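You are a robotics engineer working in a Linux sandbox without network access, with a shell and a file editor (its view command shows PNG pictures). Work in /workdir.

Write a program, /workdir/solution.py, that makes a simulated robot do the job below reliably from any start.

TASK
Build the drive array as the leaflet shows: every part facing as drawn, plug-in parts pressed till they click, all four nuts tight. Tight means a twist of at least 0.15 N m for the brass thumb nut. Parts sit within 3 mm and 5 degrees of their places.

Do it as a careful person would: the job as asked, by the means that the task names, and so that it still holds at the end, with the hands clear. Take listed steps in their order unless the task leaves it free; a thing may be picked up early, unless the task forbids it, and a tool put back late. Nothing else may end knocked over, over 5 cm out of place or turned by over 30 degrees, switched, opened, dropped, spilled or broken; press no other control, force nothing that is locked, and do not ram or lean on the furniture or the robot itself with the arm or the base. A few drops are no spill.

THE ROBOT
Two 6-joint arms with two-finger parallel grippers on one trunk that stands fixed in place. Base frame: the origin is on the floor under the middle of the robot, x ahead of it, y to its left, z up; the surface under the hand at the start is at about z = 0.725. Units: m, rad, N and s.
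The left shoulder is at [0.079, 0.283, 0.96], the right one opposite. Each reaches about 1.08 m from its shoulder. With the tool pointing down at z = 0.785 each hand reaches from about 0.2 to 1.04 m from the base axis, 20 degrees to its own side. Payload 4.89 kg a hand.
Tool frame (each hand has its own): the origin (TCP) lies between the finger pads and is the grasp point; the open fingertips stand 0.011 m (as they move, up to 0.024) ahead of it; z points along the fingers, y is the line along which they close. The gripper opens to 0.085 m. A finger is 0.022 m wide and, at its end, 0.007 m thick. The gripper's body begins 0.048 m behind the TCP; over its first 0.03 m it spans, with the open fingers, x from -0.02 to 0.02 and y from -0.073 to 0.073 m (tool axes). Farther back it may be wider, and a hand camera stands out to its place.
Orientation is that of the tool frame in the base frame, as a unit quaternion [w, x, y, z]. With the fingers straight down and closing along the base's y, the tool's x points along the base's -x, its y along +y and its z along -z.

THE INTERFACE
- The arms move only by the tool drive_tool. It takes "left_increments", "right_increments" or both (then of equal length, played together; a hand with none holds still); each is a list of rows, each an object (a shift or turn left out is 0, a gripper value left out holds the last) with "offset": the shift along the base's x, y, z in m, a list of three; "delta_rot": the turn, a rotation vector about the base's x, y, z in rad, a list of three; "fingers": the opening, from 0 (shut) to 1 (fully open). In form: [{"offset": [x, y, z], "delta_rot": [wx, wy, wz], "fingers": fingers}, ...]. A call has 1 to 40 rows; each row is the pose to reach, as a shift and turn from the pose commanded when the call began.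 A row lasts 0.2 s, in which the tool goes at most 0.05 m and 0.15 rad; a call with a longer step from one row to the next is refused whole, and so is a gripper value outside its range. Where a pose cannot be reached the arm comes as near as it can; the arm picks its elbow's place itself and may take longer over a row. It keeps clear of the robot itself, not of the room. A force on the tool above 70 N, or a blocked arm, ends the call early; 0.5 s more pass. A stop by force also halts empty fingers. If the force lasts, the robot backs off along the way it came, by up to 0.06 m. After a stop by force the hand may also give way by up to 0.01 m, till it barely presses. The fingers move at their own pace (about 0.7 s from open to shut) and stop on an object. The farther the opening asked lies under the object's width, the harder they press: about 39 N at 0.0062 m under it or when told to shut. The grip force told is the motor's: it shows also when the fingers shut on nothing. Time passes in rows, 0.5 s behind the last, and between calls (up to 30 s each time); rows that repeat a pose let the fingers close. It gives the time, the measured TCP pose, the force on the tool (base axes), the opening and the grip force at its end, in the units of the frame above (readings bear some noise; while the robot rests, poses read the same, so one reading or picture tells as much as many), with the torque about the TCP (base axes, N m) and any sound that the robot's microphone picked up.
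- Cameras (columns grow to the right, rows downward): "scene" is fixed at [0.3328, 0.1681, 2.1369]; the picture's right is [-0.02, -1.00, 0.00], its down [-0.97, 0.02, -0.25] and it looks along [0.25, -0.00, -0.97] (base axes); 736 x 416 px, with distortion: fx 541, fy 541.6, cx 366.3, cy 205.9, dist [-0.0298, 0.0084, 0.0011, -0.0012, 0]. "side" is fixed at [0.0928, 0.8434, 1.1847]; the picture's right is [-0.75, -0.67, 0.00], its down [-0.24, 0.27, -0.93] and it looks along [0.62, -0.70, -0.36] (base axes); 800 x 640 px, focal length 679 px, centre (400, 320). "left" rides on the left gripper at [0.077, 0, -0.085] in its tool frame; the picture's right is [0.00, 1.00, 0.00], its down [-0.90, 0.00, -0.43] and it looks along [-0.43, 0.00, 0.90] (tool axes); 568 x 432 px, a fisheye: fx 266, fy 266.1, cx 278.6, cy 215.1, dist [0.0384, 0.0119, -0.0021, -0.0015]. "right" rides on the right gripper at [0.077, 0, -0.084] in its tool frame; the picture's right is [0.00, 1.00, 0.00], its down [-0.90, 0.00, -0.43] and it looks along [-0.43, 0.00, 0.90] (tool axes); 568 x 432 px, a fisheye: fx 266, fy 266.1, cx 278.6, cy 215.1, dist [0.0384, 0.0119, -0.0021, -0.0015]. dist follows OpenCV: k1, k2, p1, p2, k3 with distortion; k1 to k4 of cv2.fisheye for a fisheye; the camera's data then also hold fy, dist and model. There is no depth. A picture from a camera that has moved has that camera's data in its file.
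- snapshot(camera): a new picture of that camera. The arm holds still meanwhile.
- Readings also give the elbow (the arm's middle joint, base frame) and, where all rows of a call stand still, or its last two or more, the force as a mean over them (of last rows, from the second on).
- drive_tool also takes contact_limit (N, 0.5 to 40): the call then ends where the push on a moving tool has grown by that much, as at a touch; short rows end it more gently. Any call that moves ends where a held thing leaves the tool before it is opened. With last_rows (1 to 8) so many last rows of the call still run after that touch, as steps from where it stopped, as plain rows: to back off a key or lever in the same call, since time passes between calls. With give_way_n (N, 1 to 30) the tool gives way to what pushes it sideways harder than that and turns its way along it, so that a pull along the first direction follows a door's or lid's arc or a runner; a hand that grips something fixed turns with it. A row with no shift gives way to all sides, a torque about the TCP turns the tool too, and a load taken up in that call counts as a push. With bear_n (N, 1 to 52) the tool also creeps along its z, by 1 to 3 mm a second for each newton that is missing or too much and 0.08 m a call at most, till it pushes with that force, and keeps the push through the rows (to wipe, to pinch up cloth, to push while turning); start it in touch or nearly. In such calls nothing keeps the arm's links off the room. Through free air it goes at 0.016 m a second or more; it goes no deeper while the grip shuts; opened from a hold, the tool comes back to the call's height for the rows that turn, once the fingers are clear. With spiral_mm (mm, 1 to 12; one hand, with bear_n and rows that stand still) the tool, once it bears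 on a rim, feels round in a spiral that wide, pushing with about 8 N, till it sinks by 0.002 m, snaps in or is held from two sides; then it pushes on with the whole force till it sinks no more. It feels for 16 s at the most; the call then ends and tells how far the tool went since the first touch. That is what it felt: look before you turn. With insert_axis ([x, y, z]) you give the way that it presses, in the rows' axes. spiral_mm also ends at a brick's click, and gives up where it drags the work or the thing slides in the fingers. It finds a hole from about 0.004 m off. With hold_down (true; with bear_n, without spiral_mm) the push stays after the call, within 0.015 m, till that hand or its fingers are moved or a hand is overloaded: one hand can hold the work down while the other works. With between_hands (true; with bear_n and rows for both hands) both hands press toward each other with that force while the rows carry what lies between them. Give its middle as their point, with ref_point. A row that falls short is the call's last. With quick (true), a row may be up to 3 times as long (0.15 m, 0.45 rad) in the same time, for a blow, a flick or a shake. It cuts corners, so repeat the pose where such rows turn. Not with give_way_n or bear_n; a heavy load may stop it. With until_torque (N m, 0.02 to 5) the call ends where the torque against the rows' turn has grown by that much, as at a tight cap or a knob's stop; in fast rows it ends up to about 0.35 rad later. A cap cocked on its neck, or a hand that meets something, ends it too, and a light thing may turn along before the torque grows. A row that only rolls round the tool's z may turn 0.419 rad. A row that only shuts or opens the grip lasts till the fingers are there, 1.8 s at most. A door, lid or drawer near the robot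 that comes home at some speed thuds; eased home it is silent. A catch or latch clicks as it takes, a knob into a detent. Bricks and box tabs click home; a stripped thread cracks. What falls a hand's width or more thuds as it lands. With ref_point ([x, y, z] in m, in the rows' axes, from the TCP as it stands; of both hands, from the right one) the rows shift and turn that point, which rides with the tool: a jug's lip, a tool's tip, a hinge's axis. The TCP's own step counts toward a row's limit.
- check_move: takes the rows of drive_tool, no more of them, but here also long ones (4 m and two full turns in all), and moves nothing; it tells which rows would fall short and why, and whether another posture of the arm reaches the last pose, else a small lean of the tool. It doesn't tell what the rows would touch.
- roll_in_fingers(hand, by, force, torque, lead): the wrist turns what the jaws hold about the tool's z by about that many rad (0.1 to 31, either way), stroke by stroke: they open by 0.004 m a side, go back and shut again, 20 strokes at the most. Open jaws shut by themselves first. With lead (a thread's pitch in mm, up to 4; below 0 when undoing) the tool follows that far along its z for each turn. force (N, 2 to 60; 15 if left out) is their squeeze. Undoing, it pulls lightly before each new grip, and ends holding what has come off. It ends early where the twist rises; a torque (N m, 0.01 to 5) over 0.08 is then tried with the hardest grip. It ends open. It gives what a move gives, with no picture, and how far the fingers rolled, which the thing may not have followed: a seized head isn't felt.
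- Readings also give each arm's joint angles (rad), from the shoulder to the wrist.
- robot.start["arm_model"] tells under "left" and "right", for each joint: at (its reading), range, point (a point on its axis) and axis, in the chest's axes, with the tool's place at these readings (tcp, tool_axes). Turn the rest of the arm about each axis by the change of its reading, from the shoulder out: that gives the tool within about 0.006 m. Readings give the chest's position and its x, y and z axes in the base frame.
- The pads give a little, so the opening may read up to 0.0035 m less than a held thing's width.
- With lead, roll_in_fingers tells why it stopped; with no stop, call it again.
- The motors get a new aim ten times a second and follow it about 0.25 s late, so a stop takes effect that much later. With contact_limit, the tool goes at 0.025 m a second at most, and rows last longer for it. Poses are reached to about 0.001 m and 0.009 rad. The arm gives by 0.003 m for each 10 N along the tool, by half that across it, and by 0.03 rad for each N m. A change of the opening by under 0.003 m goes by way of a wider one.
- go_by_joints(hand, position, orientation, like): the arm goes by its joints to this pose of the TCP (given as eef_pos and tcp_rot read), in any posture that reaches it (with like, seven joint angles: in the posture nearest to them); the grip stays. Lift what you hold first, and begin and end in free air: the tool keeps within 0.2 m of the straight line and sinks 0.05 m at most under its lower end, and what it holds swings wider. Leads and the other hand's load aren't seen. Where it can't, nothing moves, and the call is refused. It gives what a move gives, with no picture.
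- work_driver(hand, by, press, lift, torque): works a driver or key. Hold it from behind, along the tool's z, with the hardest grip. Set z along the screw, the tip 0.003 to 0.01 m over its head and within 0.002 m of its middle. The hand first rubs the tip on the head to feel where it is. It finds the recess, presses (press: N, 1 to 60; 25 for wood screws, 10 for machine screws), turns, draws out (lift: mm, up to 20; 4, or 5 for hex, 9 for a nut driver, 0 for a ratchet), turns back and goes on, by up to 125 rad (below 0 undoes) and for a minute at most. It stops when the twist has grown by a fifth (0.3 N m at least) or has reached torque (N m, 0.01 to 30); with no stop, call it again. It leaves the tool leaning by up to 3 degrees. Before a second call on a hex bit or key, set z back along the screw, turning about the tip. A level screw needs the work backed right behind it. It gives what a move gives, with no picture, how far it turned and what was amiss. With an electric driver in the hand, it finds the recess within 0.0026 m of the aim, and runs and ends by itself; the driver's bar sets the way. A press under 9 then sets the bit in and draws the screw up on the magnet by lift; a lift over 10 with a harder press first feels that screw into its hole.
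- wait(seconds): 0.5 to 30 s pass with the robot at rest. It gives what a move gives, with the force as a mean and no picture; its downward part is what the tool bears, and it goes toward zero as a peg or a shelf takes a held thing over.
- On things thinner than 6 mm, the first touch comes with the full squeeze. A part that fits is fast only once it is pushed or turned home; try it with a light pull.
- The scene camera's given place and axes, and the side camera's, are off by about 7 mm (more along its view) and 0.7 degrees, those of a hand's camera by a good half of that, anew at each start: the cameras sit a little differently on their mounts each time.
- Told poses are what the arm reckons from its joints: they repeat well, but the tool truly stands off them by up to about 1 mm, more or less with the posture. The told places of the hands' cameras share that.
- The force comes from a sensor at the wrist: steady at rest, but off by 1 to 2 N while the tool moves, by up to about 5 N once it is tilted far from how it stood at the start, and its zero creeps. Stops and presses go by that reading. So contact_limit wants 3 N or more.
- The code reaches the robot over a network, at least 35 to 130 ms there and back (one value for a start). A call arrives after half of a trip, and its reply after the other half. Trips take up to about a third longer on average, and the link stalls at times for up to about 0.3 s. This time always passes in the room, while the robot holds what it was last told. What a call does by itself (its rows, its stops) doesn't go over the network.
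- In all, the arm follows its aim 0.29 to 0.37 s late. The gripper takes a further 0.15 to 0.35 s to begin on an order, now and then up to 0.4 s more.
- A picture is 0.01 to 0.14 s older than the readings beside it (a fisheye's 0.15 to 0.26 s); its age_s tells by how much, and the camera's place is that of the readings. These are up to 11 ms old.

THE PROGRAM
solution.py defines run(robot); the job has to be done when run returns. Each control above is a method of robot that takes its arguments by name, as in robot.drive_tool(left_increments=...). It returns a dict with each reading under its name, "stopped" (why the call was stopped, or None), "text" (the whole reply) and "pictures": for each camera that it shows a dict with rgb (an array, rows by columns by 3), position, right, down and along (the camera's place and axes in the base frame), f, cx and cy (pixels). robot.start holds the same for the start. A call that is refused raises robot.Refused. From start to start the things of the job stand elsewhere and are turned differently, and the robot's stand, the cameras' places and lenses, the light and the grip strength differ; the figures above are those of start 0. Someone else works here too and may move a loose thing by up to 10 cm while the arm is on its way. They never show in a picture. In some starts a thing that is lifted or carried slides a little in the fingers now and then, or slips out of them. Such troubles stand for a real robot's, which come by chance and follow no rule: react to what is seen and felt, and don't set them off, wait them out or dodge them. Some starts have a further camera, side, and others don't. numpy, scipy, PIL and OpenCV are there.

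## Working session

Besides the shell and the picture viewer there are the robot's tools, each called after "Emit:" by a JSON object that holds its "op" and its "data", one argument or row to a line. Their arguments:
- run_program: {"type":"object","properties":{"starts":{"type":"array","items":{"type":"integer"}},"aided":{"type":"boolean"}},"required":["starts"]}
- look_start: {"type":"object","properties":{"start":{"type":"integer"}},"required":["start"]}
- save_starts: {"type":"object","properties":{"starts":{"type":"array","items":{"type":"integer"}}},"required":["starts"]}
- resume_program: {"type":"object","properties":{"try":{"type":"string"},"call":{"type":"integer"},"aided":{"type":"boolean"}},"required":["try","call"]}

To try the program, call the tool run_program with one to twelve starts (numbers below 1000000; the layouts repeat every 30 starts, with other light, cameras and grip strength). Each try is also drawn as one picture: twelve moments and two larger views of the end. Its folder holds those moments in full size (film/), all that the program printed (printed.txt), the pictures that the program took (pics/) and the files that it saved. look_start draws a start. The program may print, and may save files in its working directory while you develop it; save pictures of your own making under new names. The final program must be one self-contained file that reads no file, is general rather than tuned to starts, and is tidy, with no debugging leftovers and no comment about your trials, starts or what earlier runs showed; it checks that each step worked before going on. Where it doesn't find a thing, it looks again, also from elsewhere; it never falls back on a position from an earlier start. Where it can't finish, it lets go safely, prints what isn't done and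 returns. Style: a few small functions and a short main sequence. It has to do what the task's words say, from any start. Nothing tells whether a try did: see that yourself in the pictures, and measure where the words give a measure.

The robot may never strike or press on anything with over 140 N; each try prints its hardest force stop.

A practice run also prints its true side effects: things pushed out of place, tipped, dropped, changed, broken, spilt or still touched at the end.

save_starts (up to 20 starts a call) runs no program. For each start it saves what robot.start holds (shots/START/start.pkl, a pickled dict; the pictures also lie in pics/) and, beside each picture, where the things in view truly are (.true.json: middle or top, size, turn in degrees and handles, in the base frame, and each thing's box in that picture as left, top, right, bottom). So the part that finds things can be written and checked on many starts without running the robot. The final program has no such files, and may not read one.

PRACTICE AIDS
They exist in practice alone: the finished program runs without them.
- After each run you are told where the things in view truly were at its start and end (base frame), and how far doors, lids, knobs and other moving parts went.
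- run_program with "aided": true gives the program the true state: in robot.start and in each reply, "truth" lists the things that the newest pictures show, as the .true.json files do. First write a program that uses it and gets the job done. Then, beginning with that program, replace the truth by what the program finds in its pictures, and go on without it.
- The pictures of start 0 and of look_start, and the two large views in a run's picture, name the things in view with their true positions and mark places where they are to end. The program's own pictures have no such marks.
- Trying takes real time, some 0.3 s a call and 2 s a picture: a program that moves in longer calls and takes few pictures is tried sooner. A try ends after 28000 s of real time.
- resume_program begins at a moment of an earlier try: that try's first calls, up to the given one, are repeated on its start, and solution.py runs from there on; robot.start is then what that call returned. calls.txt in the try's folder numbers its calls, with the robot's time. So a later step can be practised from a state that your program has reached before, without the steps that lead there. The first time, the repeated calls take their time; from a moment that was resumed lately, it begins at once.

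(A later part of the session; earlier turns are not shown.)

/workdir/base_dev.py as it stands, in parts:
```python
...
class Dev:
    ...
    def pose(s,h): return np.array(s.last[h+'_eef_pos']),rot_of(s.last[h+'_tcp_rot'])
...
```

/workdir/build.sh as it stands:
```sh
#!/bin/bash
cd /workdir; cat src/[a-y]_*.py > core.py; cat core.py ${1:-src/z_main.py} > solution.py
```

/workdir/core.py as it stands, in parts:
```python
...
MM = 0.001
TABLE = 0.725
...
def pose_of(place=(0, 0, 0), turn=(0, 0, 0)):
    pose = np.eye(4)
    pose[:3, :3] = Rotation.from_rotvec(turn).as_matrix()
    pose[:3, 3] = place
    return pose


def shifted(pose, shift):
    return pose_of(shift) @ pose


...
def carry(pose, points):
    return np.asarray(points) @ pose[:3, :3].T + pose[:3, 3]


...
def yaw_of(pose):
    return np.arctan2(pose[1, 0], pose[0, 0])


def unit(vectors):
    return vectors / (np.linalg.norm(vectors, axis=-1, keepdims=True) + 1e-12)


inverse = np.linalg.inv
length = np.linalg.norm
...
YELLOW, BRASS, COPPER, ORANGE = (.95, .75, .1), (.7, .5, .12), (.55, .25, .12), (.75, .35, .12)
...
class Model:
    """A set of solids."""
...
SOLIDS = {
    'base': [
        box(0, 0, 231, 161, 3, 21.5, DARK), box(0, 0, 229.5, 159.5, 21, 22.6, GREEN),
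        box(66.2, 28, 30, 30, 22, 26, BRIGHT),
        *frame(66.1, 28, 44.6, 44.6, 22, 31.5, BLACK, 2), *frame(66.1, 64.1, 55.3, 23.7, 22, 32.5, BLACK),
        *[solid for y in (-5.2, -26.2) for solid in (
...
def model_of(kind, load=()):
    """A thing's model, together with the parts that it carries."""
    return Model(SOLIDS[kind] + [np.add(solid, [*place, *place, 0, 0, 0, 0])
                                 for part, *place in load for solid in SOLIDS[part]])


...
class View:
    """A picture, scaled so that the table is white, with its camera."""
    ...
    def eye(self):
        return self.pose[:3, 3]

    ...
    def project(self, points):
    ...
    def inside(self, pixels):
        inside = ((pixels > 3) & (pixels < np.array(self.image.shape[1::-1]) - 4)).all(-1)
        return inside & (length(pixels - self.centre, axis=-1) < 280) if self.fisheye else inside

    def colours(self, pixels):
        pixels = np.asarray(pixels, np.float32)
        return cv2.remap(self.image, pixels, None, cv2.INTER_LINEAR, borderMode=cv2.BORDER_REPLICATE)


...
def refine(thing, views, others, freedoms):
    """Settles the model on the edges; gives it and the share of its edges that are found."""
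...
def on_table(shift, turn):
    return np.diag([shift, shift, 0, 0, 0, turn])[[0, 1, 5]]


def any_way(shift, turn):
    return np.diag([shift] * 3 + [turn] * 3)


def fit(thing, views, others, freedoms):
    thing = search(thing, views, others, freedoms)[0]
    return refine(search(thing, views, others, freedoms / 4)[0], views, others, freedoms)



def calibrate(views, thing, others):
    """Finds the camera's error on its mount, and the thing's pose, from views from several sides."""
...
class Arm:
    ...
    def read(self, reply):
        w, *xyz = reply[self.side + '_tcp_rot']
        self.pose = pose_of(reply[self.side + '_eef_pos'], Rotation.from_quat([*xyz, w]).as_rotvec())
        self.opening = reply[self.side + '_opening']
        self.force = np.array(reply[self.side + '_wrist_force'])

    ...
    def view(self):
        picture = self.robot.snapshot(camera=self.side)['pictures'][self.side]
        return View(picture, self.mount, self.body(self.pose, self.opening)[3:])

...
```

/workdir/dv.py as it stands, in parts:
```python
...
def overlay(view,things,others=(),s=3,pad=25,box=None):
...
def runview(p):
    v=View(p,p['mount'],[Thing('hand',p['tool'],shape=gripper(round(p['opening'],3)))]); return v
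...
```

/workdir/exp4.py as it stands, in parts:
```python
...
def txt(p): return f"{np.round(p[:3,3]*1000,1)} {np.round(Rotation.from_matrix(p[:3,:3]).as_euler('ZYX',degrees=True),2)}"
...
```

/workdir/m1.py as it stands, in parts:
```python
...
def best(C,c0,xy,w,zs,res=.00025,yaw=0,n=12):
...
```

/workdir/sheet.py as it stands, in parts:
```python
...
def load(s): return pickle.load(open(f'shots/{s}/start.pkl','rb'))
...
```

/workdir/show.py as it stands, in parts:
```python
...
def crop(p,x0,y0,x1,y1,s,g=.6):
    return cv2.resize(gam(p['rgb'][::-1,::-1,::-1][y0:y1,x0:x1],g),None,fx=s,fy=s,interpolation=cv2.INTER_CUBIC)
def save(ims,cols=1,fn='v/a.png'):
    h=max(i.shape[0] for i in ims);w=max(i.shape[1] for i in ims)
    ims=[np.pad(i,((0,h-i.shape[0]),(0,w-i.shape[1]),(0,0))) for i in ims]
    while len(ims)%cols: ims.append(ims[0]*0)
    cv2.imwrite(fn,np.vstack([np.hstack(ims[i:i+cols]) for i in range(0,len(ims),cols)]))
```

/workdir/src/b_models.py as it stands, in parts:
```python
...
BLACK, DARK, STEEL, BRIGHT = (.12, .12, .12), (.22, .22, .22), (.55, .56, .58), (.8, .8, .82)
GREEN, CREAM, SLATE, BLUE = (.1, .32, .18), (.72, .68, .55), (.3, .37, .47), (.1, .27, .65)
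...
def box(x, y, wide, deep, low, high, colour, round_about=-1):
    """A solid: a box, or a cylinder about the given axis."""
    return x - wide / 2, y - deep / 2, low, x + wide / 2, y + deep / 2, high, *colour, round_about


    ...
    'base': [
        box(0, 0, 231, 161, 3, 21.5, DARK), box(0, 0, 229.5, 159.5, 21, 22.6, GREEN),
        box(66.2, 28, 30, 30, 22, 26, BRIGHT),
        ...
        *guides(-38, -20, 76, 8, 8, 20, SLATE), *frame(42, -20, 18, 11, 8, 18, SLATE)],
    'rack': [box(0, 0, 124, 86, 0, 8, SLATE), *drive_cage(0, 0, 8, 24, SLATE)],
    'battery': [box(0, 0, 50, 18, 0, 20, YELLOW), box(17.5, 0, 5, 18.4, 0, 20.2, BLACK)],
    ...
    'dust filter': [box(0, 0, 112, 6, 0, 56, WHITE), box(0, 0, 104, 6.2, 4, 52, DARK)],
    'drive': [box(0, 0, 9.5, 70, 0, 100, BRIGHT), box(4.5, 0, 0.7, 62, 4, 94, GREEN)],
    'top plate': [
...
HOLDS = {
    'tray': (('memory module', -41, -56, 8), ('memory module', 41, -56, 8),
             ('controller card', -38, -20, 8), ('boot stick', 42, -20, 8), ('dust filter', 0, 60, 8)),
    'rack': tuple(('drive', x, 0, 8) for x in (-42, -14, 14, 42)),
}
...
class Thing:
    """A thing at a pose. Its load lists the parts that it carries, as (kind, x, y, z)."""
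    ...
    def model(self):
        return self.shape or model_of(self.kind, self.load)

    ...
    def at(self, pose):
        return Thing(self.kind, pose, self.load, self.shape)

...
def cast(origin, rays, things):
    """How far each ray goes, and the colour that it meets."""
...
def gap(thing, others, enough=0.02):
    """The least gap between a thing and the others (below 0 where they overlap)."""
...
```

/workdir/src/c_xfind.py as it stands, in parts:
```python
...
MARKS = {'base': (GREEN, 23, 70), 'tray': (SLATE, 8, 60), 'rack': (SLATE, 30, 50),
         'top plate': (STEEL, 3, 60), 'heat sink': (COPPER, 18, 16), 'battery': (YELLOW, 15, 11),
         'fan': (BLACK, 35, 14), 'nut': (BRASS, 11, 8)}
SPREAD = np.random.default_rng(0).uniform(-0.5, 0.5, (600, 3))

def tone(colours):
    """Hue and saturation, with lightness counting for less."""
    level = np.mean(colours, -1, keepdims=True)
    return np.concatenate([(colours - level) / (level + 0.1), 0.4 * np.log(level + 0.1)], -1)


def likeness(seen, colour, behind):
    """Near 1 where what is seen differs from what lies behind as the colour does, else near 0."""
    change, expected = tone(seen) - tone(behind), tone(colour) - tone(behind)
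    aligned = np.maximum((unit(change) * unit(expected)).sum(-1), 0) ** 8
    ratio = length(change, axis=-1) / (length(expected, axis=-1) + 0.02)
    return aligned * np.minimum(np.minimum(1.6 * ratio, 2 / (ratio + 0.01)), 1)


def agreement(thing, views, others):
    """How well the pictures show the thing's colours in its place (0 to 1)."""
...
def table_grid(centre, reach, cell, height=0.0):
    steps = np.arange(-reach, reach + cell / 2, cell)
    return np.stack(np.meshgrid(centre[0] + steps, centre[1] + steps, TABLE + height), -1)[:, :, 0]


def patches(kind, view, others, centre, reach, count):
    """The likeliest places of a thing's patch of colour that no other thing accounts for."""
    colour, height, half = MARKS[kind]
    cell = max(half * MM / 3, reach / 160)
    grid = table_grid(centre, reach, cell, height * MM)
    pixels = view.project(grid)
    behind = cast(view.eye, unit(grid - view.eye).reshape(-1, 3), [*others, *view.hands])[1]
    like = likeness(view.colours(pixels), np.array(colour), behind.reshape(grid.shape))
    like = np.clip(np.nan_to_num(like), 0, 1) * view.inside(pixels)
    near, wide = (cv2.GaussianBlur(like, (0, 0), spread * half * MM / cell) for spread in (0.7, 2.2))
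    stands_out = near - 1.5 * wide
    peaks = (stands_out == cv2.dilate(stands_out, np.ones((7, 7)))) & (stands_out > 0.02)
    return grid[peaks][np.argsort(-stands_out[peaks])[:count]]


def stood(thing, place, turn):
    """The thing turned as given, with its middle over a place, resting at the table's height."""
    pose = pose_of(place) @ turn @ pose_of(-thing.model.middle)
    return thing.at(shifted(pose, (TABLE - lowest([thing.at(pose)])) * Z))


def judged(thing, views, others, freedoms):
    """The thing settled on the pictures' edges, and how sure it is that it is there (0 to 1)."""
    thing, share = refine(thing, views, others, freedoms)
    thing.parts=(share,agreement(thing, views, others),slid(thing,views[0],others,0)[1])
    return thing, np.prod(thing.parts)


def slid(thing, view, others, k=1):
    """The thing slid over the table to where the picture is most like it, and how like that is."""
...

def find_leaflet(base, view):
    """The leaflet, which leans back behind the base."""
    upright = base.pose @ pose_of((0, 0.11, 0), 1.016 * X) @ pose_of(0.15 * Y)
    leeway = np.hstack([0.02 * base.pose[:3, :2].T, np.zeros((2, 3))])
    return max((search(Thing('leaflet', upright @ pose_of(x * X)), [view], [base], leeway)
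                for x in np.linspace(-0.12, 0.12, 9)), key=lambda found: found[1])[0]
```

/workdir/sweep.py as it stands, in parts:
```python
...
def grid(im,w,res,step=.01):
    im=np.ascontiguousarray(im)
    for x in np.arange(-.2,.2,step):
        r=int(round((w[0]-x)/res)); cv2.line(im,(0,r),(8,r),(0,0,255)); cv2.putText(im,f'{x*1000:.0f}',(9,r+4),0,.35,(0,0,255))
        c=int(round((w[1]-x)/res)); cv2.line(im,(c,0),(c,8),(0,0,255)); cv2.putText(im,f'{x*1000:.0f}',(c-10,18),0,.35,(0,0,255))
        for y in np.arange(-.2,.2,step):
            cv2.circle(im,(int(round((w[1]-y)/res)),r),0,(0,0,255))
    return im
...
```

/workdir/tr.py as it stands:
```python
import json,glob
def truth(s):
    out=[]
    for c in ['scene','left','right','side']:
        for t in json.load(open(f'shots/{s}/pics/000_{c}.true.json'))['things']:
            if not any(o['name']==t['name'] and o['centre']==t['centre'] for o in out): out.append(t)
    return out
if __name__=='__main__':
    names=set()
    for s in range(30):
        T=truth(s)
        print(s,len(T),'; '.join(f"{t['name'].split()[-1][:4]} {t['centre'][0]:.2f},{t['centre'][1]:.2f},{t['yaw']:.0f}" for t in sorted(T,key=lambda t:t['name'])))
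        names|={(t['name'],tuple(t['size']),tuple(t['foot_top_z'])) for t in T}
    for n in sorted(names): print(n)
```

```bash
cd /workdir && sed -i "s/        box(0, 0, 231, 161, 3, 21.5, DARK), box/        box(0, 0, 200, 130, 0, 3, UNSEEN), box(0, 0, 231, 161, 3, 21.5, DARK),\n        box/" src/b_models.py && python - <<'E'
s=open('/workdir/src/c_xfind.py').read()
a=s.index('def judged'); b=s.index('def find_leaflet')
s=s[:a]+'''def slid(thing, view, others, reach):
    """The thing slid over the table to where the picture is most like it, and how like that is."""
    spots = carry(thing.pose, thing.model.middle + (thing.model.size + 0.025) * SPREAD[:300])
    expected = tone(cast(view.eye, unit(spots - view.eye), [thing, *others, *view.hands])[1])
    known = np.isfinite(expected[:, 0]) & view.inside(view.project(spots))
    if known.sum() < 60:
        return thing, 0.0
    shifts = (table_grid((0, 0), 5, 1) * (reach / 5, reach / 5, 0)).reshape(-1, 3)
    seen = tone(view.colours(view.project(spots[known] + shifts[:, None])))
    seen, expected = (a - a.mean(-2, keepdims=True) for a in (seen, expected[known]))
    likes = unit(seen.reshape(len(shifts), -1)) @ unit(expected.ravel())
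    return thing.at(shifted(thing.pose, shifts[likes.argmax()])), likes.max()


def nearest_views(views, place):
    """The three views that show a place best."""
    def shows(view):
        hidden = np.isfinite(cast(view.eye, unit(place - view.eye)[None], view.hands)[0][0])
        return view.inside(view.project(place)) and not hidden
    return sorted(views, key=lambda view: length(view.eye - place) + (not shows(view)))[:3]


def judged(thing, views, others, freedoms):
    """The thing fitted to the pictures' edges, and how sure it is that it is there (0 to 1)."""
    thing, share = fit(thing, views, others, freedoms)
    if thing.kind == 'fan':
        thing, share = refine(thing, views, others, any_way(0.006, 0.15))
    thing.parts=(share,agreement(thing, views, others))
    return thing, np.prod(thing.parts)


def find_at(thing, place, views, others):
    """The thing as it fits best near a place, turned any way, and how sure that is."""
    turns, radius = 1 if thing.kind == 'nut' else 24, thing.model.radius
    leeway = on_table(0.005 + radius / 12, np.pi / turns * (turns > 1))
    guesses = [stood(thing, place, pose_of(turn=2 * np.pi * k / turns * Z) @ pose_of(turn=lean * X))
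               for k in range(turns) for lean in LEANS.get(thing.kind, [0])]
    guesses = sorted((slid(guess, views[0], others, 0.01 + 0.4 * radius) for guess in guesses), key=lambda g: -g[1])
    found = [judged(guess, views, others, leeway) for guess, like in guesses[:4] if like > 0.3]
    return max(found, key=lambda pair: pair[1], default=(thing, 0.0))


def find_all(thing, count, views, others, centre, reach):
    """Up to so many things of a kind within reach of a place on the table."""
    marks = sorted((mark for view in views for mark in patches(thing.kind, view, others, centre, reach)),
                   key=lambda mark: -mark[0])
    found, tried = [], []
    thing.rest=[]
    for _, place in marks:
        if len(found) == count or len(tried) == 6 + 3 * count:
            break
        if all(length(place - other) > thing.model.radius for other in tried + [one.middle for one in found]):
            tried.append(place)
            one, sure = find_at(thing, place, nearest_views(views, place), others + found)
            if sure > SURE and gap(one, others + found) > -0.008:
                found.append(one)
            else: thing.rest.append(one)
    return found


'''+s[b:]
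s=s.replace("def patches(kind, view, others, centre, reach, count):","def patches(kind, view, others, centre, reach):")
s=s.replace("    return grid[peaks][np.argsort(-stands_out[peaks])[:count]]","    return zip(stands_out[peaks], grid[peaks])")
s=s.replace("SPREAD =","LEANS = {'fan': (0, 0.5, -0.5, 1.05, -1.05)}\nSURE = 0.3\nSPREAD =")
s=s.replace("reach / 160","reach / 120")
open('/workdir/src/c_xfind.py','w').write(s)
E
./build.sh exp4.py; cat > sv2.py <<'E'
from dv import *
import time,sys,os
from tr import truth
NAMES={'backup battery':'battery','copper heat sink':'heat sink','cooling fan':'fan','array drive':'drive','brass thumb nut':'nut'}
def pr(t): return ','.join(f'{100*x:.0f}' for x in getattr(t,'parts',()))
def data(s):
    D=pickle.load(open(f'runs/009_start{s}/pics.pkl','rb')); D.pop('mounts'); ps=list(D.values())
    fn=f'/tmp/cal{s}.pkl'; scene=View(ps[0])
    if not os.path.exists(fn):
        base=find_all(Thing('base',np.eye(4)),1,[scene],[],(.7,0),.9)[0]; print('scene',pr(base),txt(base)); leaf=inverse(base.pose)@find_leaflet(base,scene).pose
        for k in range(1,len(ps)-8,5):
            vs=[runview(dict(p,mount=None)) for p in ps[k:k+5]]
            base,sure=find_at(base,base.middle,vs[:1],[]); print(' first',pr(base),txt(base))
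            m,base=calibrate(vs,base,[]); print('  cal',txt(base))
        pickle.dump((m,base.pose,leaf),open(fn,'wb'))
    m,b,leaf=pickle.load(open(fn,'rb'))
    return scene,[runview(dict(p,mount=m)) for p in ps[-13:]],[Thing('base',b),Thing('leaflet',b@leaf),Thing('room',b)]
if __name__=='__main__':
  ims=[]
  for s in map(int,sys.argv[1:]):
    scene,V,T=data(s); t=time.time(); tr=truth(s%30); out=[]
    for kind,n in (('tray',1),('rack',1),('top plate',1),('heat sink',1),('battery',1),('fan',2),('nut',4)):
        q=Thing(kind,np.eye(4),HOLDS.get(kind,())); F=find_all(q,n,V[:9],T,T[0].middle,.6); T+=F
        o=kind[-4:]
        for th in F:
            c=[(length((np.array(x['centre'])-th.middle)[:2])*1000,x['yaw']) for x in tr if NAMES.get(x['name'],x['name'])==th.kind]
            o+=' '+pr(th)
            if kind in('tray','rack'): o+=f'@{np.degrees(yaw_of(th.pose)):.0f}'
            elif c and kind!='nut': e,y=min(c); o+=f'/{e:.0f}mm{(np.degrees(yaw_of(th.pose))-y+90)%360-90:.0f}d'+(f'T{np.degrees(np.arccos(th.pose[2,2])):.0f}' if kind=='fan' else '')
        if len(F)<n: o+=' MISSING'
        r=[x for x in q.rest if hasattr(x,'parts')]
        if r: o+=f' [{len(q.rest)}:{pr(max(r,key=lambda x:np.prod(x.parts)))}]'
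        out.append(o)
    print(s,f'{time.time()-t:.0f}s',' | '.join(out),flush=True)
    pickle.dump([(t.kind,t.pose,t.load) for t in T],open(f'/tmp/T{s}.pkl','wb'))
E
export OMP_NUM_THREADS=1 OPENBLAS_NUM_THREADS=1; python sv2.py 62 63 64 65 66 72 > /tmp/o1 2>&1 & python sv2.py 74 82 84 88 69 80; wait; cat /tmp/o1
```

```text
scene 77,67 base [827.8 137.9 725. ] [-89.87   0.     0.  ]
 first 58,70 base [815.1 148.1 725. ] [-89.67   0.     0.  ]
  cal base [816.1 149.4 725. ] [-90.07   0.     0.  ]
 first 64,69 base [814.1 151.9 725. ] [-89.89   0.     0.  ]
  cal base [816.4 149.3 725. ] [-90.3   0.    0. ]
74 82s tray 51,76@-90 | rack MISSING [9:51,49] | late MISSING [9:60,64] | sink 73,86/3mm181d | tery 79,73/1mm1d | fan 84,93/3mm-3dT1 50,91/514mm-52dT29 [5:63,89] | nut 57,62 71,75 67,55 71,65
scene 76,66 base [823.4  50.2 725. ] [-89.25   0.     0.  ]
 first 62,73 base [813.2  51.5 725. ] [-90.59   0.     0.  ]
  cal base [814.2  49.6 725. ] [-89.9   0.    0. ]
 first 40,65 base [809.7  48.8 725. ] [-90.13   0.     0.  ]
  cal base [815.1  49.9 725. ] [-90.28   0.     0.  ]
82 51s tray 56,77@-90 | rack MISSING [9:46,53] | late 58,70/8mm179d | sink 88,86/1mm180d | tery 73,78/0mm-2d | fan 96,76/60mm179dT53 87,74/3mm2dT9 [1:23,37] | nut 85,70 72,65 70,51 66,66
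scene 79,64 base [817.5 248.9 725. ] [-90.5   0.    0. ]
 first 64,75 base [814.8 251.4 725. ] [-89.91   0.     0.  ]
  cal base [815.1 250.5 725. ] [-89.93   0.     0.  ]
 first 31,58 base [813.7 253.5 725. ] [-90.45   0.     0.  ]
  cal base [815.8 250.  725. ] [-90.09   0.     0.  ]
84 57s tray 67,81@-90 | rack MISSING [9:47,34] | late 87,55/1mm-0d | sink 88,86/1mm-89d | tery 69,69/0mm-0d | fan 97,90/3mm2dT2 95,92/0mm-0dT1 | nut 85,69 83,72 71,66 61,55
scene 82,66 base [922.1  95.2 725. ] [-90.34   0.     0.  ]
 first 59,74 base [915.2 101.1 725. ] [-91.08   0.     0.  ]
  cal base [915.2 100.6 725. ] [-89.84   0.     0.  ]
 first 45,70 base [910.4  98.7 725. ] [-89.53   0.     0.  ]
  cal base [914.9 100.3 725. ] [-90.07   0.     0.  ]
88 51s tray 70,78@-87 | rack MISSING [9:51,57] | late 88,53/0mm180d [1:28,45] | sink 79,89/1mm90d | tery 71,78/1mm1d | fan 96,90/1mm-3dT2 100,50/48mm-33dT28 [1:17,24] | nut 81,69 81,73 75,70 72,70
scene 74,64 base [817.1  47.9 725. ] [-89.26   0.     0.  ]
 first 34,63 base [815.9  50.7 725. ] [-89.19   0.     0.  ]
  cal base [816.1  49.2 725. ] [-90.11   0.     0.  ]
 first 32,65 base [806.7  53.5 725. ] [-88.47   0.     0.  ]
  cal base [815.   49.9 725. ] [-89.96   0.     0.  ]
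69 66s tray MISSING [9:30,46] | rack MISSING [9:25,55] | late MISSING [9:40,58] | sink 88,85/1mm90d | tery 92,81/1mm-1d | fan 98,81/1mm181dT0 86,87/285mm34dT28 [1:54,33] | nut 64,69 70,52 59,52 82,65
scene 77,58 base [816.5 202.8 725. ] [-89.35   0.     0.  ]
 first 47,69 base [813.5 197.2 725. ] [-91.95   0.     0.  ]
  cal base [816.  199.5 725. ] [-89.93   0.     0.  ]
 first 58,71 base [810.  198.5 725. ] [-89.57   0.     0.  ]
  cal base [815.8 199.5 725. ] [-90.06   0.     0.  ]
80 70s tray 68,82@-88 | rack MISSING [9:33,44] | late 67,70/1mm-1d | sink 77,78/1mm270d | tery 67,65/1mm-3d | fan 56,77/2mm177dT5 34,92/571mm227dT1 [6:82,87] | nut 77,67 66,68 77,69 MISSING [15:52,55]
scene 88,59 base [825.7  34.4 725. ] [-89.25   0.     0.  ]
 first 64,74 base [811.6  53.4 725. ] [-90.23   0.     0.  ]
  cal base [813.9  51.  725. ] [-89.94   0.     0.  ]
 first 48,68 base [807.7  50.3 725. ] [-89.82   0.     0.  ]
  cal base [813.9  51.6 725. ] [-90.1   0.    0. ]
62 53s tray 58,78@-90 | rack MISSING [9:33,35] | late 67,64/3mm0d | sink 60,85/4mm270d | tery 79,80/2mm1d | fan 61,72/347mm59dT28 83,94/339mm15dT1 [1:56,30] | nut 63,72 75,73 70,68 81,69
scene 74,61 base [823.4 135.  725. ] [-90.36   0.     0.  ]
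 first 63,67 base [811.  146.7 725. ] [-90.18   0.     0.  ]
  cal base [814.1 149.7 725. ] [-90.36   0.     0.  ]
 first 60,69 base [810.1 152.3 725. ] [-90.5   0.    0. ]
  cal base [814.3 149.2 725. ] [-90.25   0.     0.  ]
63 73s tray 61,75@-90 | rack MISSING [9:21,36] | late 75,51/8mm180d | sink 80,88/1mm180d | tery 81,72/1mm-0d | fan 79,56/40mm139dT65 70,90/467mm189dT0 [10:100,72] | nut 72,43 68,70 74,70 MISSING [15:53,32]
scene 78,63 base [ 729.9 -503.3  725. ] [-135.22    0.      0.  ]
 first 35,67 base [ 711.1 -505.7  725. ] [-135.23    0.      0.  ]
  cal base [ 717.5 -506.   725. ] [-134.87    0.      0.  ]
64 50s tray 68,82@-135 | rack MISSING [9:21,53] | late 93,59/1mm-0d | sink 66,83/1mm-88d | tery 70,82/2mm1d | fan 98,92/1mm-0dT2 96,85/2mm2dT1 [1:20,26] | nut 82,73 79,71 81,73 MISSING [15:57,49]
scene 76,67 base [949.7 106.1 725. ] [-90.18   0.     0.  ]
 first 66,76 base [920.1  98.1 725. ] [-90.03   0.     0.  ]
  cal base [914.5  99.6 725. ] [-89.89   0.     0.  ]
 first 65,69 base [918.7 100.5 725. ] [-89.74   0.     0.  ]
  cal base [914.6  99.7 725. ] [-90.12   0.     0.  ]
65 51s tray 65,78@-96 | rack MISSING [9:44,43] | late 91,72/0mm0d | sink 81,86/0mm-90d | tery 79,71/1mm-1d | fan 97,90/2mm3dT2 80,92/2mm-3dT3 | nut 76,70 62,73 77,68 57,71
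scene 77,63 base [863.8  98.8 725. ] [-90.01   0.     0.  ]
 first 50,70 base [864.9  97.5 725. ] [-90.01   0.     0.  ]
  cal base [865.  100.6 725. ] [-90.04   0.     0.  ]
 first 67,72 base [861.4  98.2 725. ] [-89.8   0.    0. ]
  cal base [865.2 100.3 725. ] [-90.15   0.     0.  ]
66 59s tray MISSING [9:37,58] | rack MISSING [9:20,46] | late 90,58/1mm-0d | sink 69,89/2mm269d | tery 84,82/1mm1d | fan 100,93/1mm1dT2 100,74/2mm180dT1 | nut 73,78 85,71 71,73 67,72
scene 79,63 base [815.5 156.5 725. ] [-89.86   0.     0.  ]
 first 37,68 base [819.4 143.8 725. ] [-90.71   0.     0.  ]
  cal base [815.2 149.7 725. ] [-90.02   0.     0.  ]
 first 56,69 base [815.4 146.4 725. ] [-90.28   0.     0.  ]
  cal base [815.3 150.3 725. ] [-90.09   0.     0.  ]
72 62s tray 65,73@-103 | rack MISSING [9:17,53] | late 90,80/2mm-0d | sink 86,87/1mm90d | tery 87,81/1mm0d | fan 91,91/1mm-0dT1 52,93/275mm111dT29 [6:42,64] | nut 63,72 69,72 80,71 79,69
```

```bash
cd /workdir && cat > t4.py <<'E'
from sv2 import *
ims=[]
for s in (65,69):
    scene,V,T=data(s); dr=[t for t in truth(s%30) if t['name']=='array drive']
    c=np.mean([t['centre'] for t in dr],0); rack=Thing('rack',P(c[0],c[1],dr[0]['yaw']),HOLDS['rack'])
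    vs=nearest_views(V[:9],rack.middle); r,sure=judged(rack,vs,T,on_table(.005,.05)); print(txt(rack),txt(r),pr(r),[slid(r,v,T,0)[1] for v in vs])
    print([ (round(m,3),p.round(3)) for v in V[:9] for m,p in patches('rack',v,T,T[0].middle,.6) if length(p-rack.middle)<.12])
    for v in vs: ims.append(overlay(v,[r],T,s=2,pad=10))
show.save(ims,3)
E
python t4.py
```

```text
rack [ 741.5 -154.5  725. ] [-79.   0.   0.] rack [ 740.5 -155.1  725. ] [-79.58   0.     0.  ] 71,57 [np.float64(0.4307992618332635), np.float64(0.3584874888505148), np.float64(0.48162483832177283)]
[(np.float64(0.059), array([ 0.748, -0.084,  0.755])), (np.float64(0.106), array([ 0.781, -0.134,  0.755])), (np.float64(0.081), array([ 0.731, -0.1  ,  0.755])), (np.float64(0.14), array([ 0.731, -0.084,  0.755])), (np.float64(0.16), array([ 0.748, -0.2  ,  0.755])), (np.float64(0.119), array([ 0.715, -0.15 ,  0.755]))]
rack [ 704. -147.  725.] [-91.   0.   0.] rack [ 703.6 -146.7  725. ] [-90.9   0.    0. ] 64,49 [np.float64(0.24704282325570232), np.float64(0.46097743441638905), np.float64(0.5657855821575271)]
[(np.float64(0.247), array([ 0.765, -0.217,  0.755])), (np.float64(0.061), array([ 0.682, -0.083,  0.755])), (np.float64(0.306), array([ 0.798, -0.2  ,  0.755])), (np.float64(0.244), array([ 0.732, -0.25 ,  0.755])), (np.float64(0.056), array([ 0.682, -0.083,  0.755])), (np.float64(0.301), array([ 0.798, -0.2  ,  0.755])), (np.float64(0.101), array([ 0.682, -0.15 ,  0.755]))]
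```

View /workdir/v/a.png

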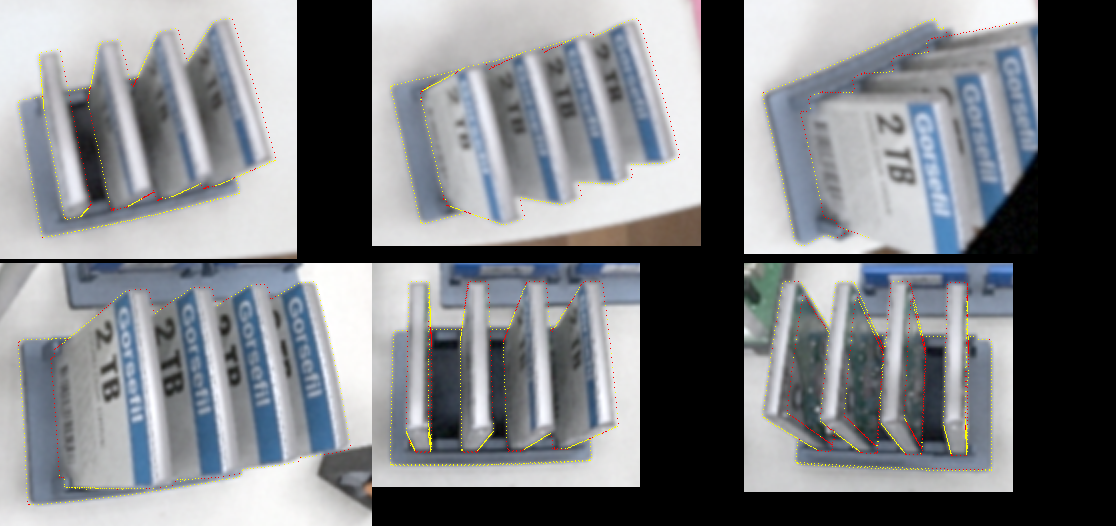

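```bash
cd /workdir && python - <<'E'
s=open('src/b_models.py').read()
s=s.replace("""'drive': [box(0, 0, 9.5, 70, 0, 100, BRIGHT), box(4.5, 0, 0.7, 62, 4, 94, GREEN)],""","""'drive': [box(0, 0, 9.5, 70, 0, 100, BRIGHT), box(4.5, 0, 0.7, 66, 3, 97, (.2, .26, .24)),
              box(-4.5, 0, 0.7, 66, 3, 97, (.62, .62, .62)), box(-4.5, 0, 0.8, 66, 80, 97, (.2, .38, .6))],""")
s=s.replace("'rack': [box(0, 0, 124, 86, 0, 8, SLATE), ","'rack': [box(0, 0, 124, 86, 0, 8, SLATE), box(0, 0, 84, 60, 7, 8.2, BLACK), ")
open('src/b_models.py','w').write(s)
s=open('src/c_xfind.py').read()
a=s.index('def nearest_views'); b=s.index('def judged')
s=s[:a]+'''def best_views(thing, views, others):
    """The views that show the most of a thing."""
    spots = carry(thing.pose, thing.model.middle + thing.model.size * SPREAD[:60])

    def worth(view):
        away = length(spots - view.eye, axis=1)
        shown = cast(view.eye, unit(spots - view.eye), [*others, *view.hands])[0] > away
        return np.mean(shown & view.inside(view.project(spots))) ** 2 / away.mean()
    ranked = sorted(views, key=worth, reverse=True)
    return [view for view in ranked[:4] if worth(view) >= 0.4 * worth(ranked[0])]


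'''+s[b:]
a=s.index('def find_all'); b=s.index('def find_leaflet')
s=s[:a]+'''def find_all(thing, count, views, others, places):
    """Up to so many things of a kind, looked for at one place after another."""
    found, tried = [], []
    thing.rest=[]
    for place in places:
        if sum(sure > 1.6 * SURE for _, sure in found) == count or len(tried) == 5 + 2 * count:
            break
        known = others + [one for one, sure in found if sure > 1.6 * SURE]
        if all(length(place - other) > 0.6 * thing.model.radius for other in tried + [one.middle for one, _ in found]):
            tried.append(place)
            one, sure = find_at(thing, place, best_views(stood(thing, place, np.eye(4)), views, known), known)
            if sure > SURE and gap(one, known) > -0.008:
                found = sorted([*found, (one, sure)], key=lambda pair: -pair[1])
            else: thing.rest.append(one)
    ones = [one for one, _ in found]
    thing.rest+=ones[count:]
    return [one for k, one in enumerate(ones) if gap(one, ones[:k]) > -0.004][:count]


'''+s[b:]
s=s.replace('''def patches(kind, view, others, centre, reach):
    """The likeliest places of a thing's patch of colour that no other thing accounts for."""
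    colour, height, half = MARKS[kind]
    cell = max(half * MM / 3, reach / 120)
    grid = table_grid(centre, reach, cell, height * MM)
    pixels = view.project(grid)
    behind = cast(view.eye, unit(grid - view.eye).reshape(-1, 3), [*others, *view.hands])[1]
    like = likeness(view.colours(pixels), np.array(colour), behind.reshape(grid.shape))
    like = np.clip(np.nan_to_num(like), 0, 1) * view.inside(pixels)
''','''def patches(kind, views, others, centre, reach):
    """The places, likeliest first, of a thing's patch of colour that no other thing accounts for."""
    colour, height, half = MARKS[kind]
    cell = max(half * MM / 3, reach / 120)
    grid, like, weight = table_grid(centre, reach, cell, height * MM), 0, 0.3
    for view in views:
        pixels, away = view.project(grid), length(grid - view.eye, axis=-1)
        depth, behind = cast(view.eye, unit(grid - view.eye).reshape(-1, 3), [*others, *view.hands])
        shown = view.inside(pixels) * (depth.reshape(away.shape) > away - 0.005) * (view.eye[2] - TABLE) / away
        like += shown * np.nan_to_num(likeness(view.colours(pixels), np.array(colour), behind.reshape(grid.shape)))
        weight += shown
    like /= weight
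''').replace("    return zip(stands_out[peaks], grid[peaks])","    return grid[peaks][np.argsort(-stands_out[peaks])]")
s=s.replace("""        thing, share = refine(thing, views, others, any_way(0.006, 0.15))
""","""        thing, share = refine(thing, views, others, any_way(0.006, 0.15))
        share *= 0.8 + 0.2 * thing.pose[2, 2] ** 8
""")
open('src/c_xfind.py','w').write(s)
s=open('sv2.py').read()
s=s.replace("F=find_all(q,n,V[:9],T,T[0].middle,.6)","F=find_all(q,n,V[:9],T,patches(kind,V[:9],T,T[0].middle,.6))").replace("find_all(Thing('base',np.eye(4)),1,[scene],[],(.7,0),.9)","find_all(Thing('base',np.eye(4)),1,[scene],[],patches('base',[scene],[],(.7,0),.9))")
open('sv2.py','w').write(s)
E
./build.sh exp4.py;export OMP_NUM_THREADS=1 OPENBLAS_NUM_THREADS=1; python sv2.py 62 63 64 65 66 72 > /tmp/o1 2>&1 & python sv2.py 74 82 84 88 69 80; wait; cat /tmp/o1
```

```text
74 67s tray 57,78@-91 [2:21,20] | rack MISSING [5:42,65] | late 79,66/3mm-0d | sink 66,84/3mm181d | tery 75,74/1mm0d | fan 87,91/1mm0dT1 59,94/38mm1dT65 [6:60,84] | nut 78,67 72,71 65,59 59,63 [9:26,74]
82 68s tray 60,78@-90 [3:37,51] | rack MISSING [6:35,43] | late MISSING [7:45,65] | sink 86,86/1mm90d | tery 72,79/0mm-2d | fan 78,91/481mm21dT2 67,79/61mm180dT56 [3:58,83] | nut 80,69 71,64 66,66 71,57 [9:33,64]
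84 76s tray 66,80@-90 | rack MISSING [7:33,55] | late 91,58/2mm-0d | sink 86,88/1mm181d | tery 74,64/0mm-0d [6:44,74] | fan 94,92/1mm-0dT1 89,85/7mm2dT4 [3:92,87] | nut 77,71 79,66 65,64 MISSING [10:53,46]
88 69s tray 69,80@-87 | rack 50,68@-89 [6:16,49] | late 91,61/1mm-0d | sink 78,88/1mm-0d | tery 72,77/1mm1d | fan 94,86/1mm-3dT3 69,91/478mm-67dT0 [2:50,68] | nut 78,73 76,70 71,72 74,59 [9:44,74]
69 75s tray 65,76@-90 | rack 52,67@-91 [4:16,46] | late 70,67/1mm-1d [6:12,26] | sink 85,86/1mm-90d | tery 90,81/1mm-1d | fan 99,84/1mm1dT0 55,95/352mm45dT1 [2:65,78] | nut 64,69 73,56 71,54 65,57 [9:53,66]
80 88s tray 68,80@-88 | rack MISSING [5:34,58] | late 66,69/1mm-1d [6:24,39] | sink 76,79/1mm180d | tery 65,67/1mm-4d [6:21,74] | fan 91,85/0mm-2dT1 49,88/503mm31dT0 [7:69,77] | nut 77,68 75,69 63,68 MISSING [10:47,43]
62 61s tray 61,78@-90 | rack MISSING [4:43,52] | late 54,63/3mm0d [6:37,31] | sink 68,87/4mm181d | tery 74,80/2mm1d | fan 83,94/339mm15dT1 52,92/4mm0dT60 [3:53,72] | nut 69,72 66,71 66,63 67,55 [9:40,62]
63 59s tray 60,75@-90 | rack MISSING [4:47,62] | late 75,51/8mm180d [6:37,37] | sink 87,90/2mm-0d | tery 83,71/1mm-1d | fan 93,88/2mm-1dT1 100,78/8mm0dT1 [2:71,60] | nut 70,69 71,66 71,55 MISSING [10:59,41]
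64 53s tray 70,82@-135 | rack MISSING [6:27,54] | late 89,65/1mm180d | sink 69,80/0mm-89d | tery 63,78/2mm1d | fan 98,92/1mm-0dT2 96,85/2mm2dT1 [1:63,86] | nut 79,71 79,71 76,71 59,54 [9:45,67]
65 61s tray 66,78@-96 | rack MISSING [6:47,55] | late 78,84/1mm0d | sink 81,88/0mm90d | tery 76,72/1mm-1d | fan 98,89/2mm2dT2 75,89/2mm-5dT5 [3:63,78] | nut 66,70 56,63 66,53 MISSING [10:49,59]
66 75s tray 66,78@-92 | rack MISSING [4:29,38] | late 61,61/9mm-0d [6:15,45] | sink 70,90/2mm269d | tery 83,81/1mm1d | fan 98,95/1mm1dT2 69,92/392mm96dT1 [1:43,58] | nut 83,70 73,78 64,72 61,73 [9:27,77]
72 72s tray 64,72@-103 [3:48,46] | rack MISSING [6:45,46] | late 92,78/2mm-0d | sink 85,85/1mm0d | tery 86,80/1mm1d | fan 94,93/1mm-0dT0 76,68/239mm34dT5 [5:45,93] | nut 80,72 76,69 69,70 65,70 [9:29,79]
```

```bash
cd /workdir && cat > t4.py <<'E'
from sv2 import *
ims=[]
for s,ks in ((62,'fan'),(82,'fan'),(88,'fan'),(66,'fan'),(69,'nut')):
    scene,V,T0=data(s); T=[Thing(*t) for t in pickle.load(open(f'/tmp/T{s}.pkl','rb'))]
    for t in [t for t in T if t.kind==ks][:2]:
        o=[x for x in T if x is not t]; vs=best_views(t,V[:9],o); print(s,txt(t),len(vs))
        for v in (vs*3)[:3]: ims.append(cv2.resize(overlay(v,[t],o,s=4,pad=14),(230,230)))
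show.save(ims,6)
E
python t4.py
```

```text
62 fan [517.2  34.7 725. ] [-80.29   0.21  -1.23] 4
62 fan [ 744.5 -235.9  733. ] [-94.8    0.69  59.92] 4
82 fan [517.2  36.5 725. ] [-81.05   0.12  -1.63] 4
82 fan [1014.8 -358.   730.8] [ 33.58   0.5  -55.82] 2
88 fan [ 927.4 -222.4  731.6] [-13.     1.6    2.03] 4
88 fan [557.7  77.5 725.1] [-76.89  -0.09  -0.41] 2
66 fan [ 920.  -270.6  724.4] [ 9.295e+01 -1.930e+00  3.000e-02] 3
66 fan [551.6  67.3 725. ] [-77.75   0.35  -0.44] 3
69 nut [772.3 200.4 725. ] [0. 0. 0.] 4
69 nut [702.   48.4 725. ] [0. 0. 0.] 4
```

View /workdir/v/a.png

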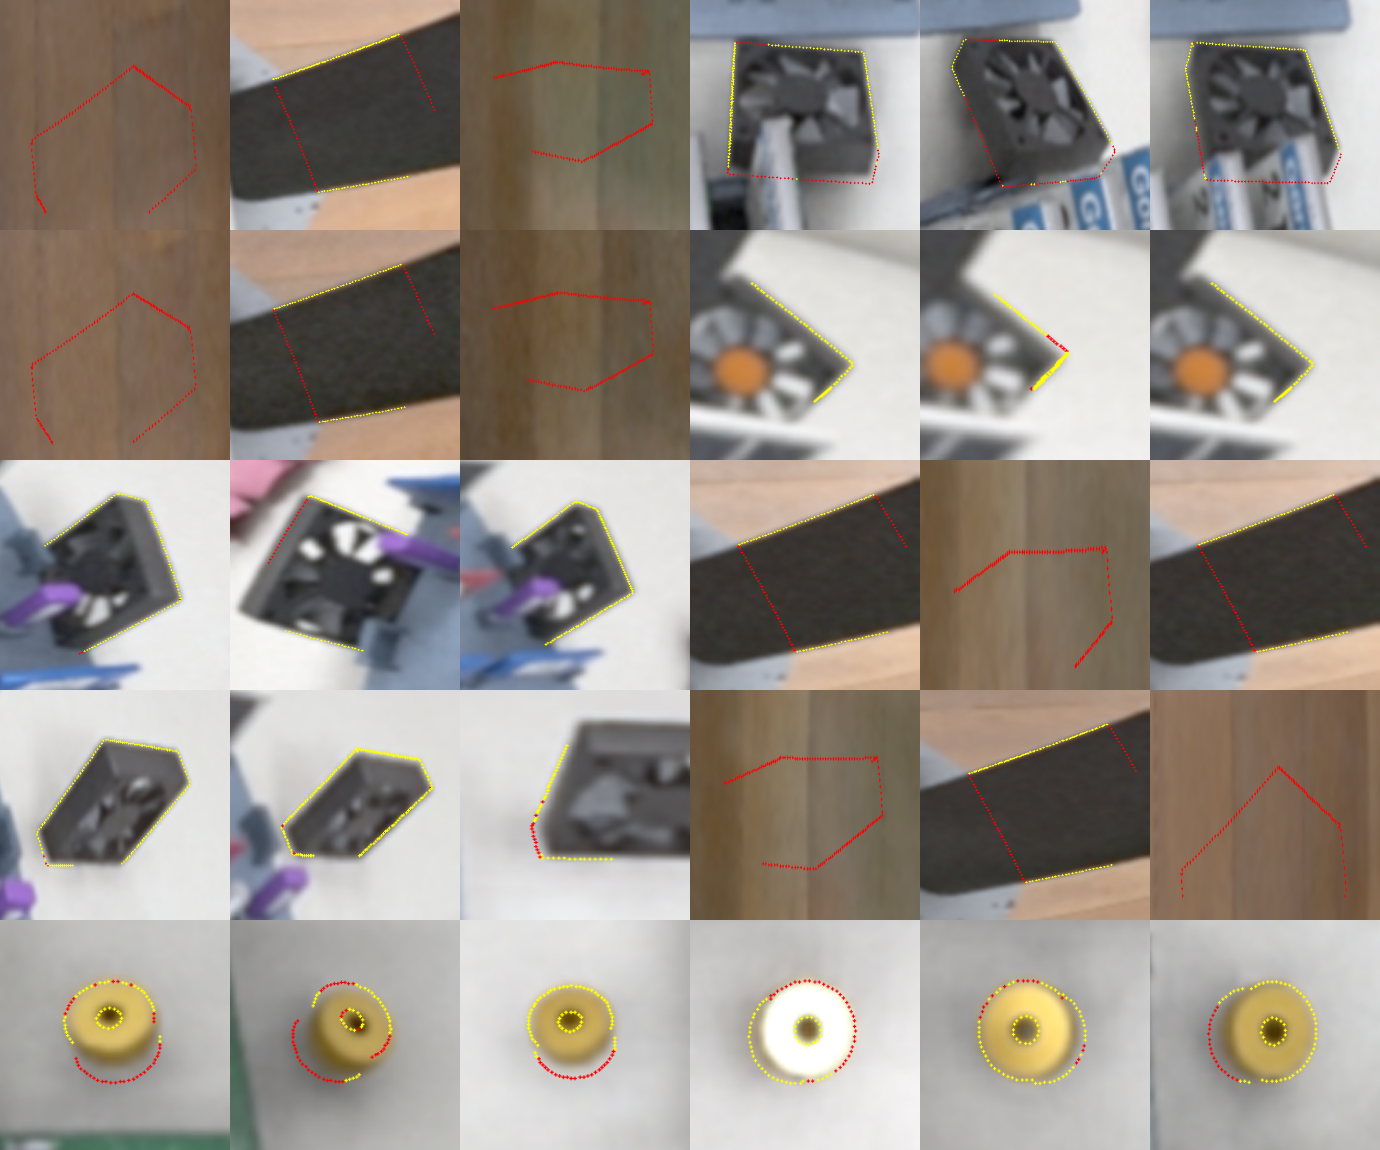

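```bash
cd /workdir && cat > t4.py <<'E'
from sv2 import *
import core
N=[]
for s in (69,88,72):
    scene,V,T0=data(s); T=[Thing(*t) for t in pickle.load(open(f'/tmp/T{s}.pkl','rb'))]
    for t in [t for t in T if t.kind=='nut'][:3]:
        o=[x for x in T if x is not t]; N.append((t,best_views(t,V,o),o))
def score(d,lo,hi,col=12):
    m=Model([box(0,0,d,d,lo,hi,BRASS,2),box(0,0,col,col,0,lo,BRASS,2),box(0,0,6,6,0,hi+.1,BLACK,2)]); r=[]
    for t,vs,o in N:
        q,sh=refine(Thing('nut',t.pose,shape=m),vs,o,on_table(.003,0)); r.append(sh)
    return np.mean(r)
for d,lo,hi in [(22,0,14),(22,5,14),(22,7,14),(21,5,14),(21,7,14),(20,5,14),(20,7,14),(21,7,13),(21,4,13),(22,6,12),(21,9,14)]: print(d,lo,hi,round(score(d,lo,hi),3))
D=pickle.load(open('runs/006_start22/pics.pkl','rb')); ims=[]
for k in ('14pick2','15pick2','14seat2','15done','14done'):
    if k in D:
        p=D[k]; ims.append(cv2.resize(show.crop(p,200,60,380,260,2),(360,400)))
show.save(ims,5)
for s in (65,80,63):
    scene,V,T=data(s); dr=[t for t in truth(s%30) if t['name']=='array drive']; T=[Thing(*t) for t in pickle.load(open(f'/tmp/T{s}.pkl','rb'))][:4]
    c=np.mean([t['centre'] for t in dr],0); rack=Thing('rack',P(c[0],c[1],dr[0]['yaw']),HOLDS['rack'])
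    vs=best_views(rack,V[:9],T); r,sure=judged(rack,vs,T,on_table(.005,.05)); print(txt(rack),txt(r),pr(r),[round(slid(r,v,T,0)[1],2) for v in vs],patches('rack',V[:9],T,T[0].middle,.6)[:3].round(3).tolist())
    q,sure=find_at(rack,rack.middle+(.015,-.015,0),vs,T); print('   ',txt(q),pr(q))
E
python t4.py
```

```text
22 0 14 0.752
22 5 14 0.877
22 7 14 0.882
21 5 14 0.812
21 7 14 0.793
20 5 14 0.689
20 7 14 0.634
21 7 13 0.74
21 4 13 0.767
22 6 12 0.8
21 9 14 0.726
rack [ 741.5 -154.5  725. ] [-79.   0.   0.] rack [ 741.  -156.3  725. ] [-79.27   0.     0.  ] 51,68 [np.float64(0.59), np.float64(0.67), np.float64(0.56)] [[0.731, -0.117, 0.755], [0.915, 0.116, 0.755], [0.965, 0.416, 0.755]]
    rack [ 740.6 -155.3  725. ] [100.62   0.     0.  ] 47,55
rack [654.8 -52.  725. ] [-84.   0.   0.] rack [654.6 -51.3 725. ] [-84.89   0.     0.  ] 43,67 [np.float64(0.78), np.float64(0.56), np.float64(0.52)] [[0.666, -0.1, 0.755], [0.832, 0.216, 0.755], [0.816, 0.466, 0.755]]
    rack [654.6 -51.3 725. ] [-84.9   0.    0. ] 43,67
rack [ 681.8 -140.   725. ] [-107.    0.    0.] rack [ 680.  -140.9  725. ] [-107.04    0.      0.  ] 46,66 [np.float64(0.72), np.float64(0.56), np.float64(0.63)] [[0.664, -0.167, 0.755], [0.831, 0.166, 0.755], [0.764, 0.433, 0.755]]
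    rack [ 680.  -140.9  725. ] [-107.05    0.      0.  ] 46,66
```

View /workdir/v/a.png

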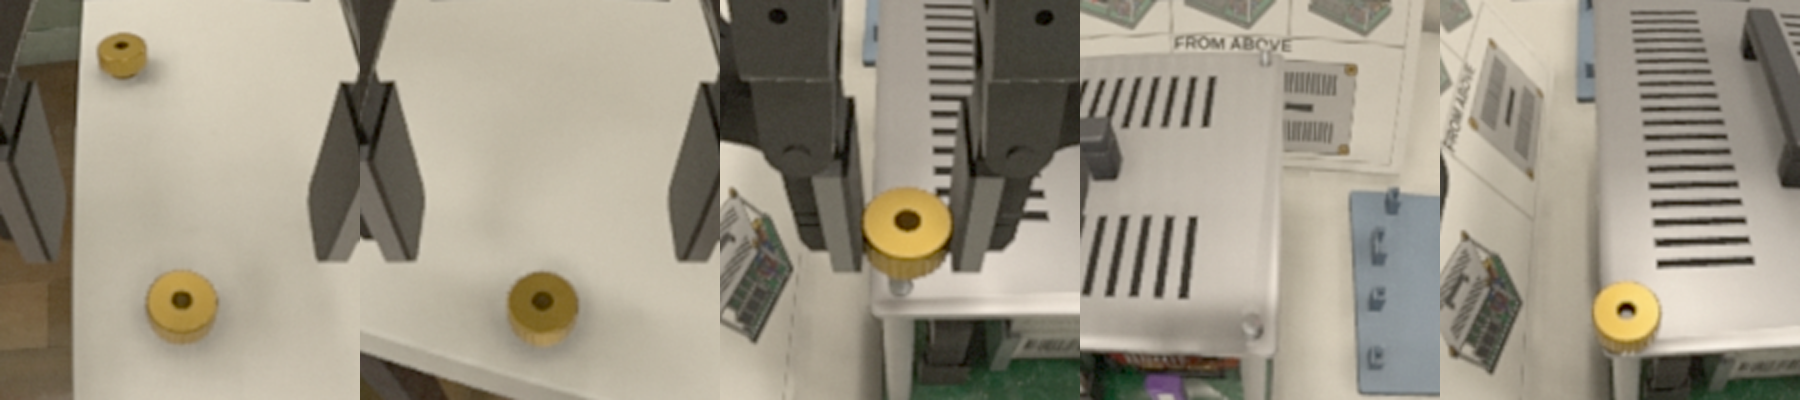

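```bash
cd /workdir && cat > t4.py <<'E'
from sv2 import *
import core
N=[]
for s in (65,80,63,69,72):
    scene,V,T=data(s); dr=[t for t in truth(s%30) if t['name']=='array drive']; T=[Thing(*t) for t in pickle.load(open(f'/tmp/T{s}.pkl','rb'))][:4]
    c=np.mean([t['centre'] for t in dr],0); rack=Thing('rack',P(c[0],c[1],dr[0]['yaw']),HOLDS['rack'])
    N.append((rack,best_views(rack,V[:9],T),T))
def score(name,sol,top=BRIGHT):
    core.SOLIDS['drive']=[box(0, 0, 9.5, 70, 0, 100, top)]+sol; model_of.cache_clear(); r=[]
    for t,vs,o in N:
        q,sh=refine(t,vs,o,on_table(.003,.03)); r.append((sh,agreement(q,vs,o)))
    print(name,np.mean(r,0).round(2),np.min(r,0).round(2),flush=True)
G=lambda w,lo,hi:box(4.5, 0, 0.7, w, lo, hi, (.2, .26, .24)); L=lambda w,lo,hi,c=.62:box(-4.5, 0, 0.7, w, lo, hi, (c,c,c)); Bl=lambda w,lo,hi:box(-4.5, 0, 0.8, w, lo, hi, (.2, .38, .6))
score('none',[])
for a in ((70,0,100),(66,3,97),(62,4,94),(62,4,98),(58,4,90)): score(f'G{a}',[G(*a)])
for a in ((70,80,100),(66,80,97),(62,78,94),(62,74,94),(62,76,92),(60,74,90)): score(f'B{a}',[Bl(*a)])
score('L',[L(70,0,100)]); score('Lwhite',[L(70,0,100)],(.92,.92,.94))
E
python t4.py
```

```text
none [0.66 0.53] [0.62 0.51]
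G(70, 0, 100) [0.62 0.57] [0.57 0.54]
G(66, 3, 97) [0.61 0.57] [0.57 0.54]
G(62, 4, 94) [0.61 0.57] [0.55 0.53]
G(62, 4, 98) [0.59 0.57] [0.53 0.53]
G(58, 4, 90) [0.61 0.56] [0.56 0.53]
B(70, 80, 100) [0.65 0.57] [0.6  0.53]
B(66, 80, 97) [0.55 0.56] [0.52 0.51]
B(62, 78, 94) [0.55 0.53] [0.52 0.5 ]
B(62, 74, 94) [0.55 0.51] [0.51 0.48]
B(62, 76, 92) [0.57 0.51] [0.53 0.49]
B(60, 74, 90) [0.59 0.5 ] [0.55 0.48]
L [0.64 0.59] [0.62 0.52]
Lwhite [0.64 0.63] [0.61 0.56]
```

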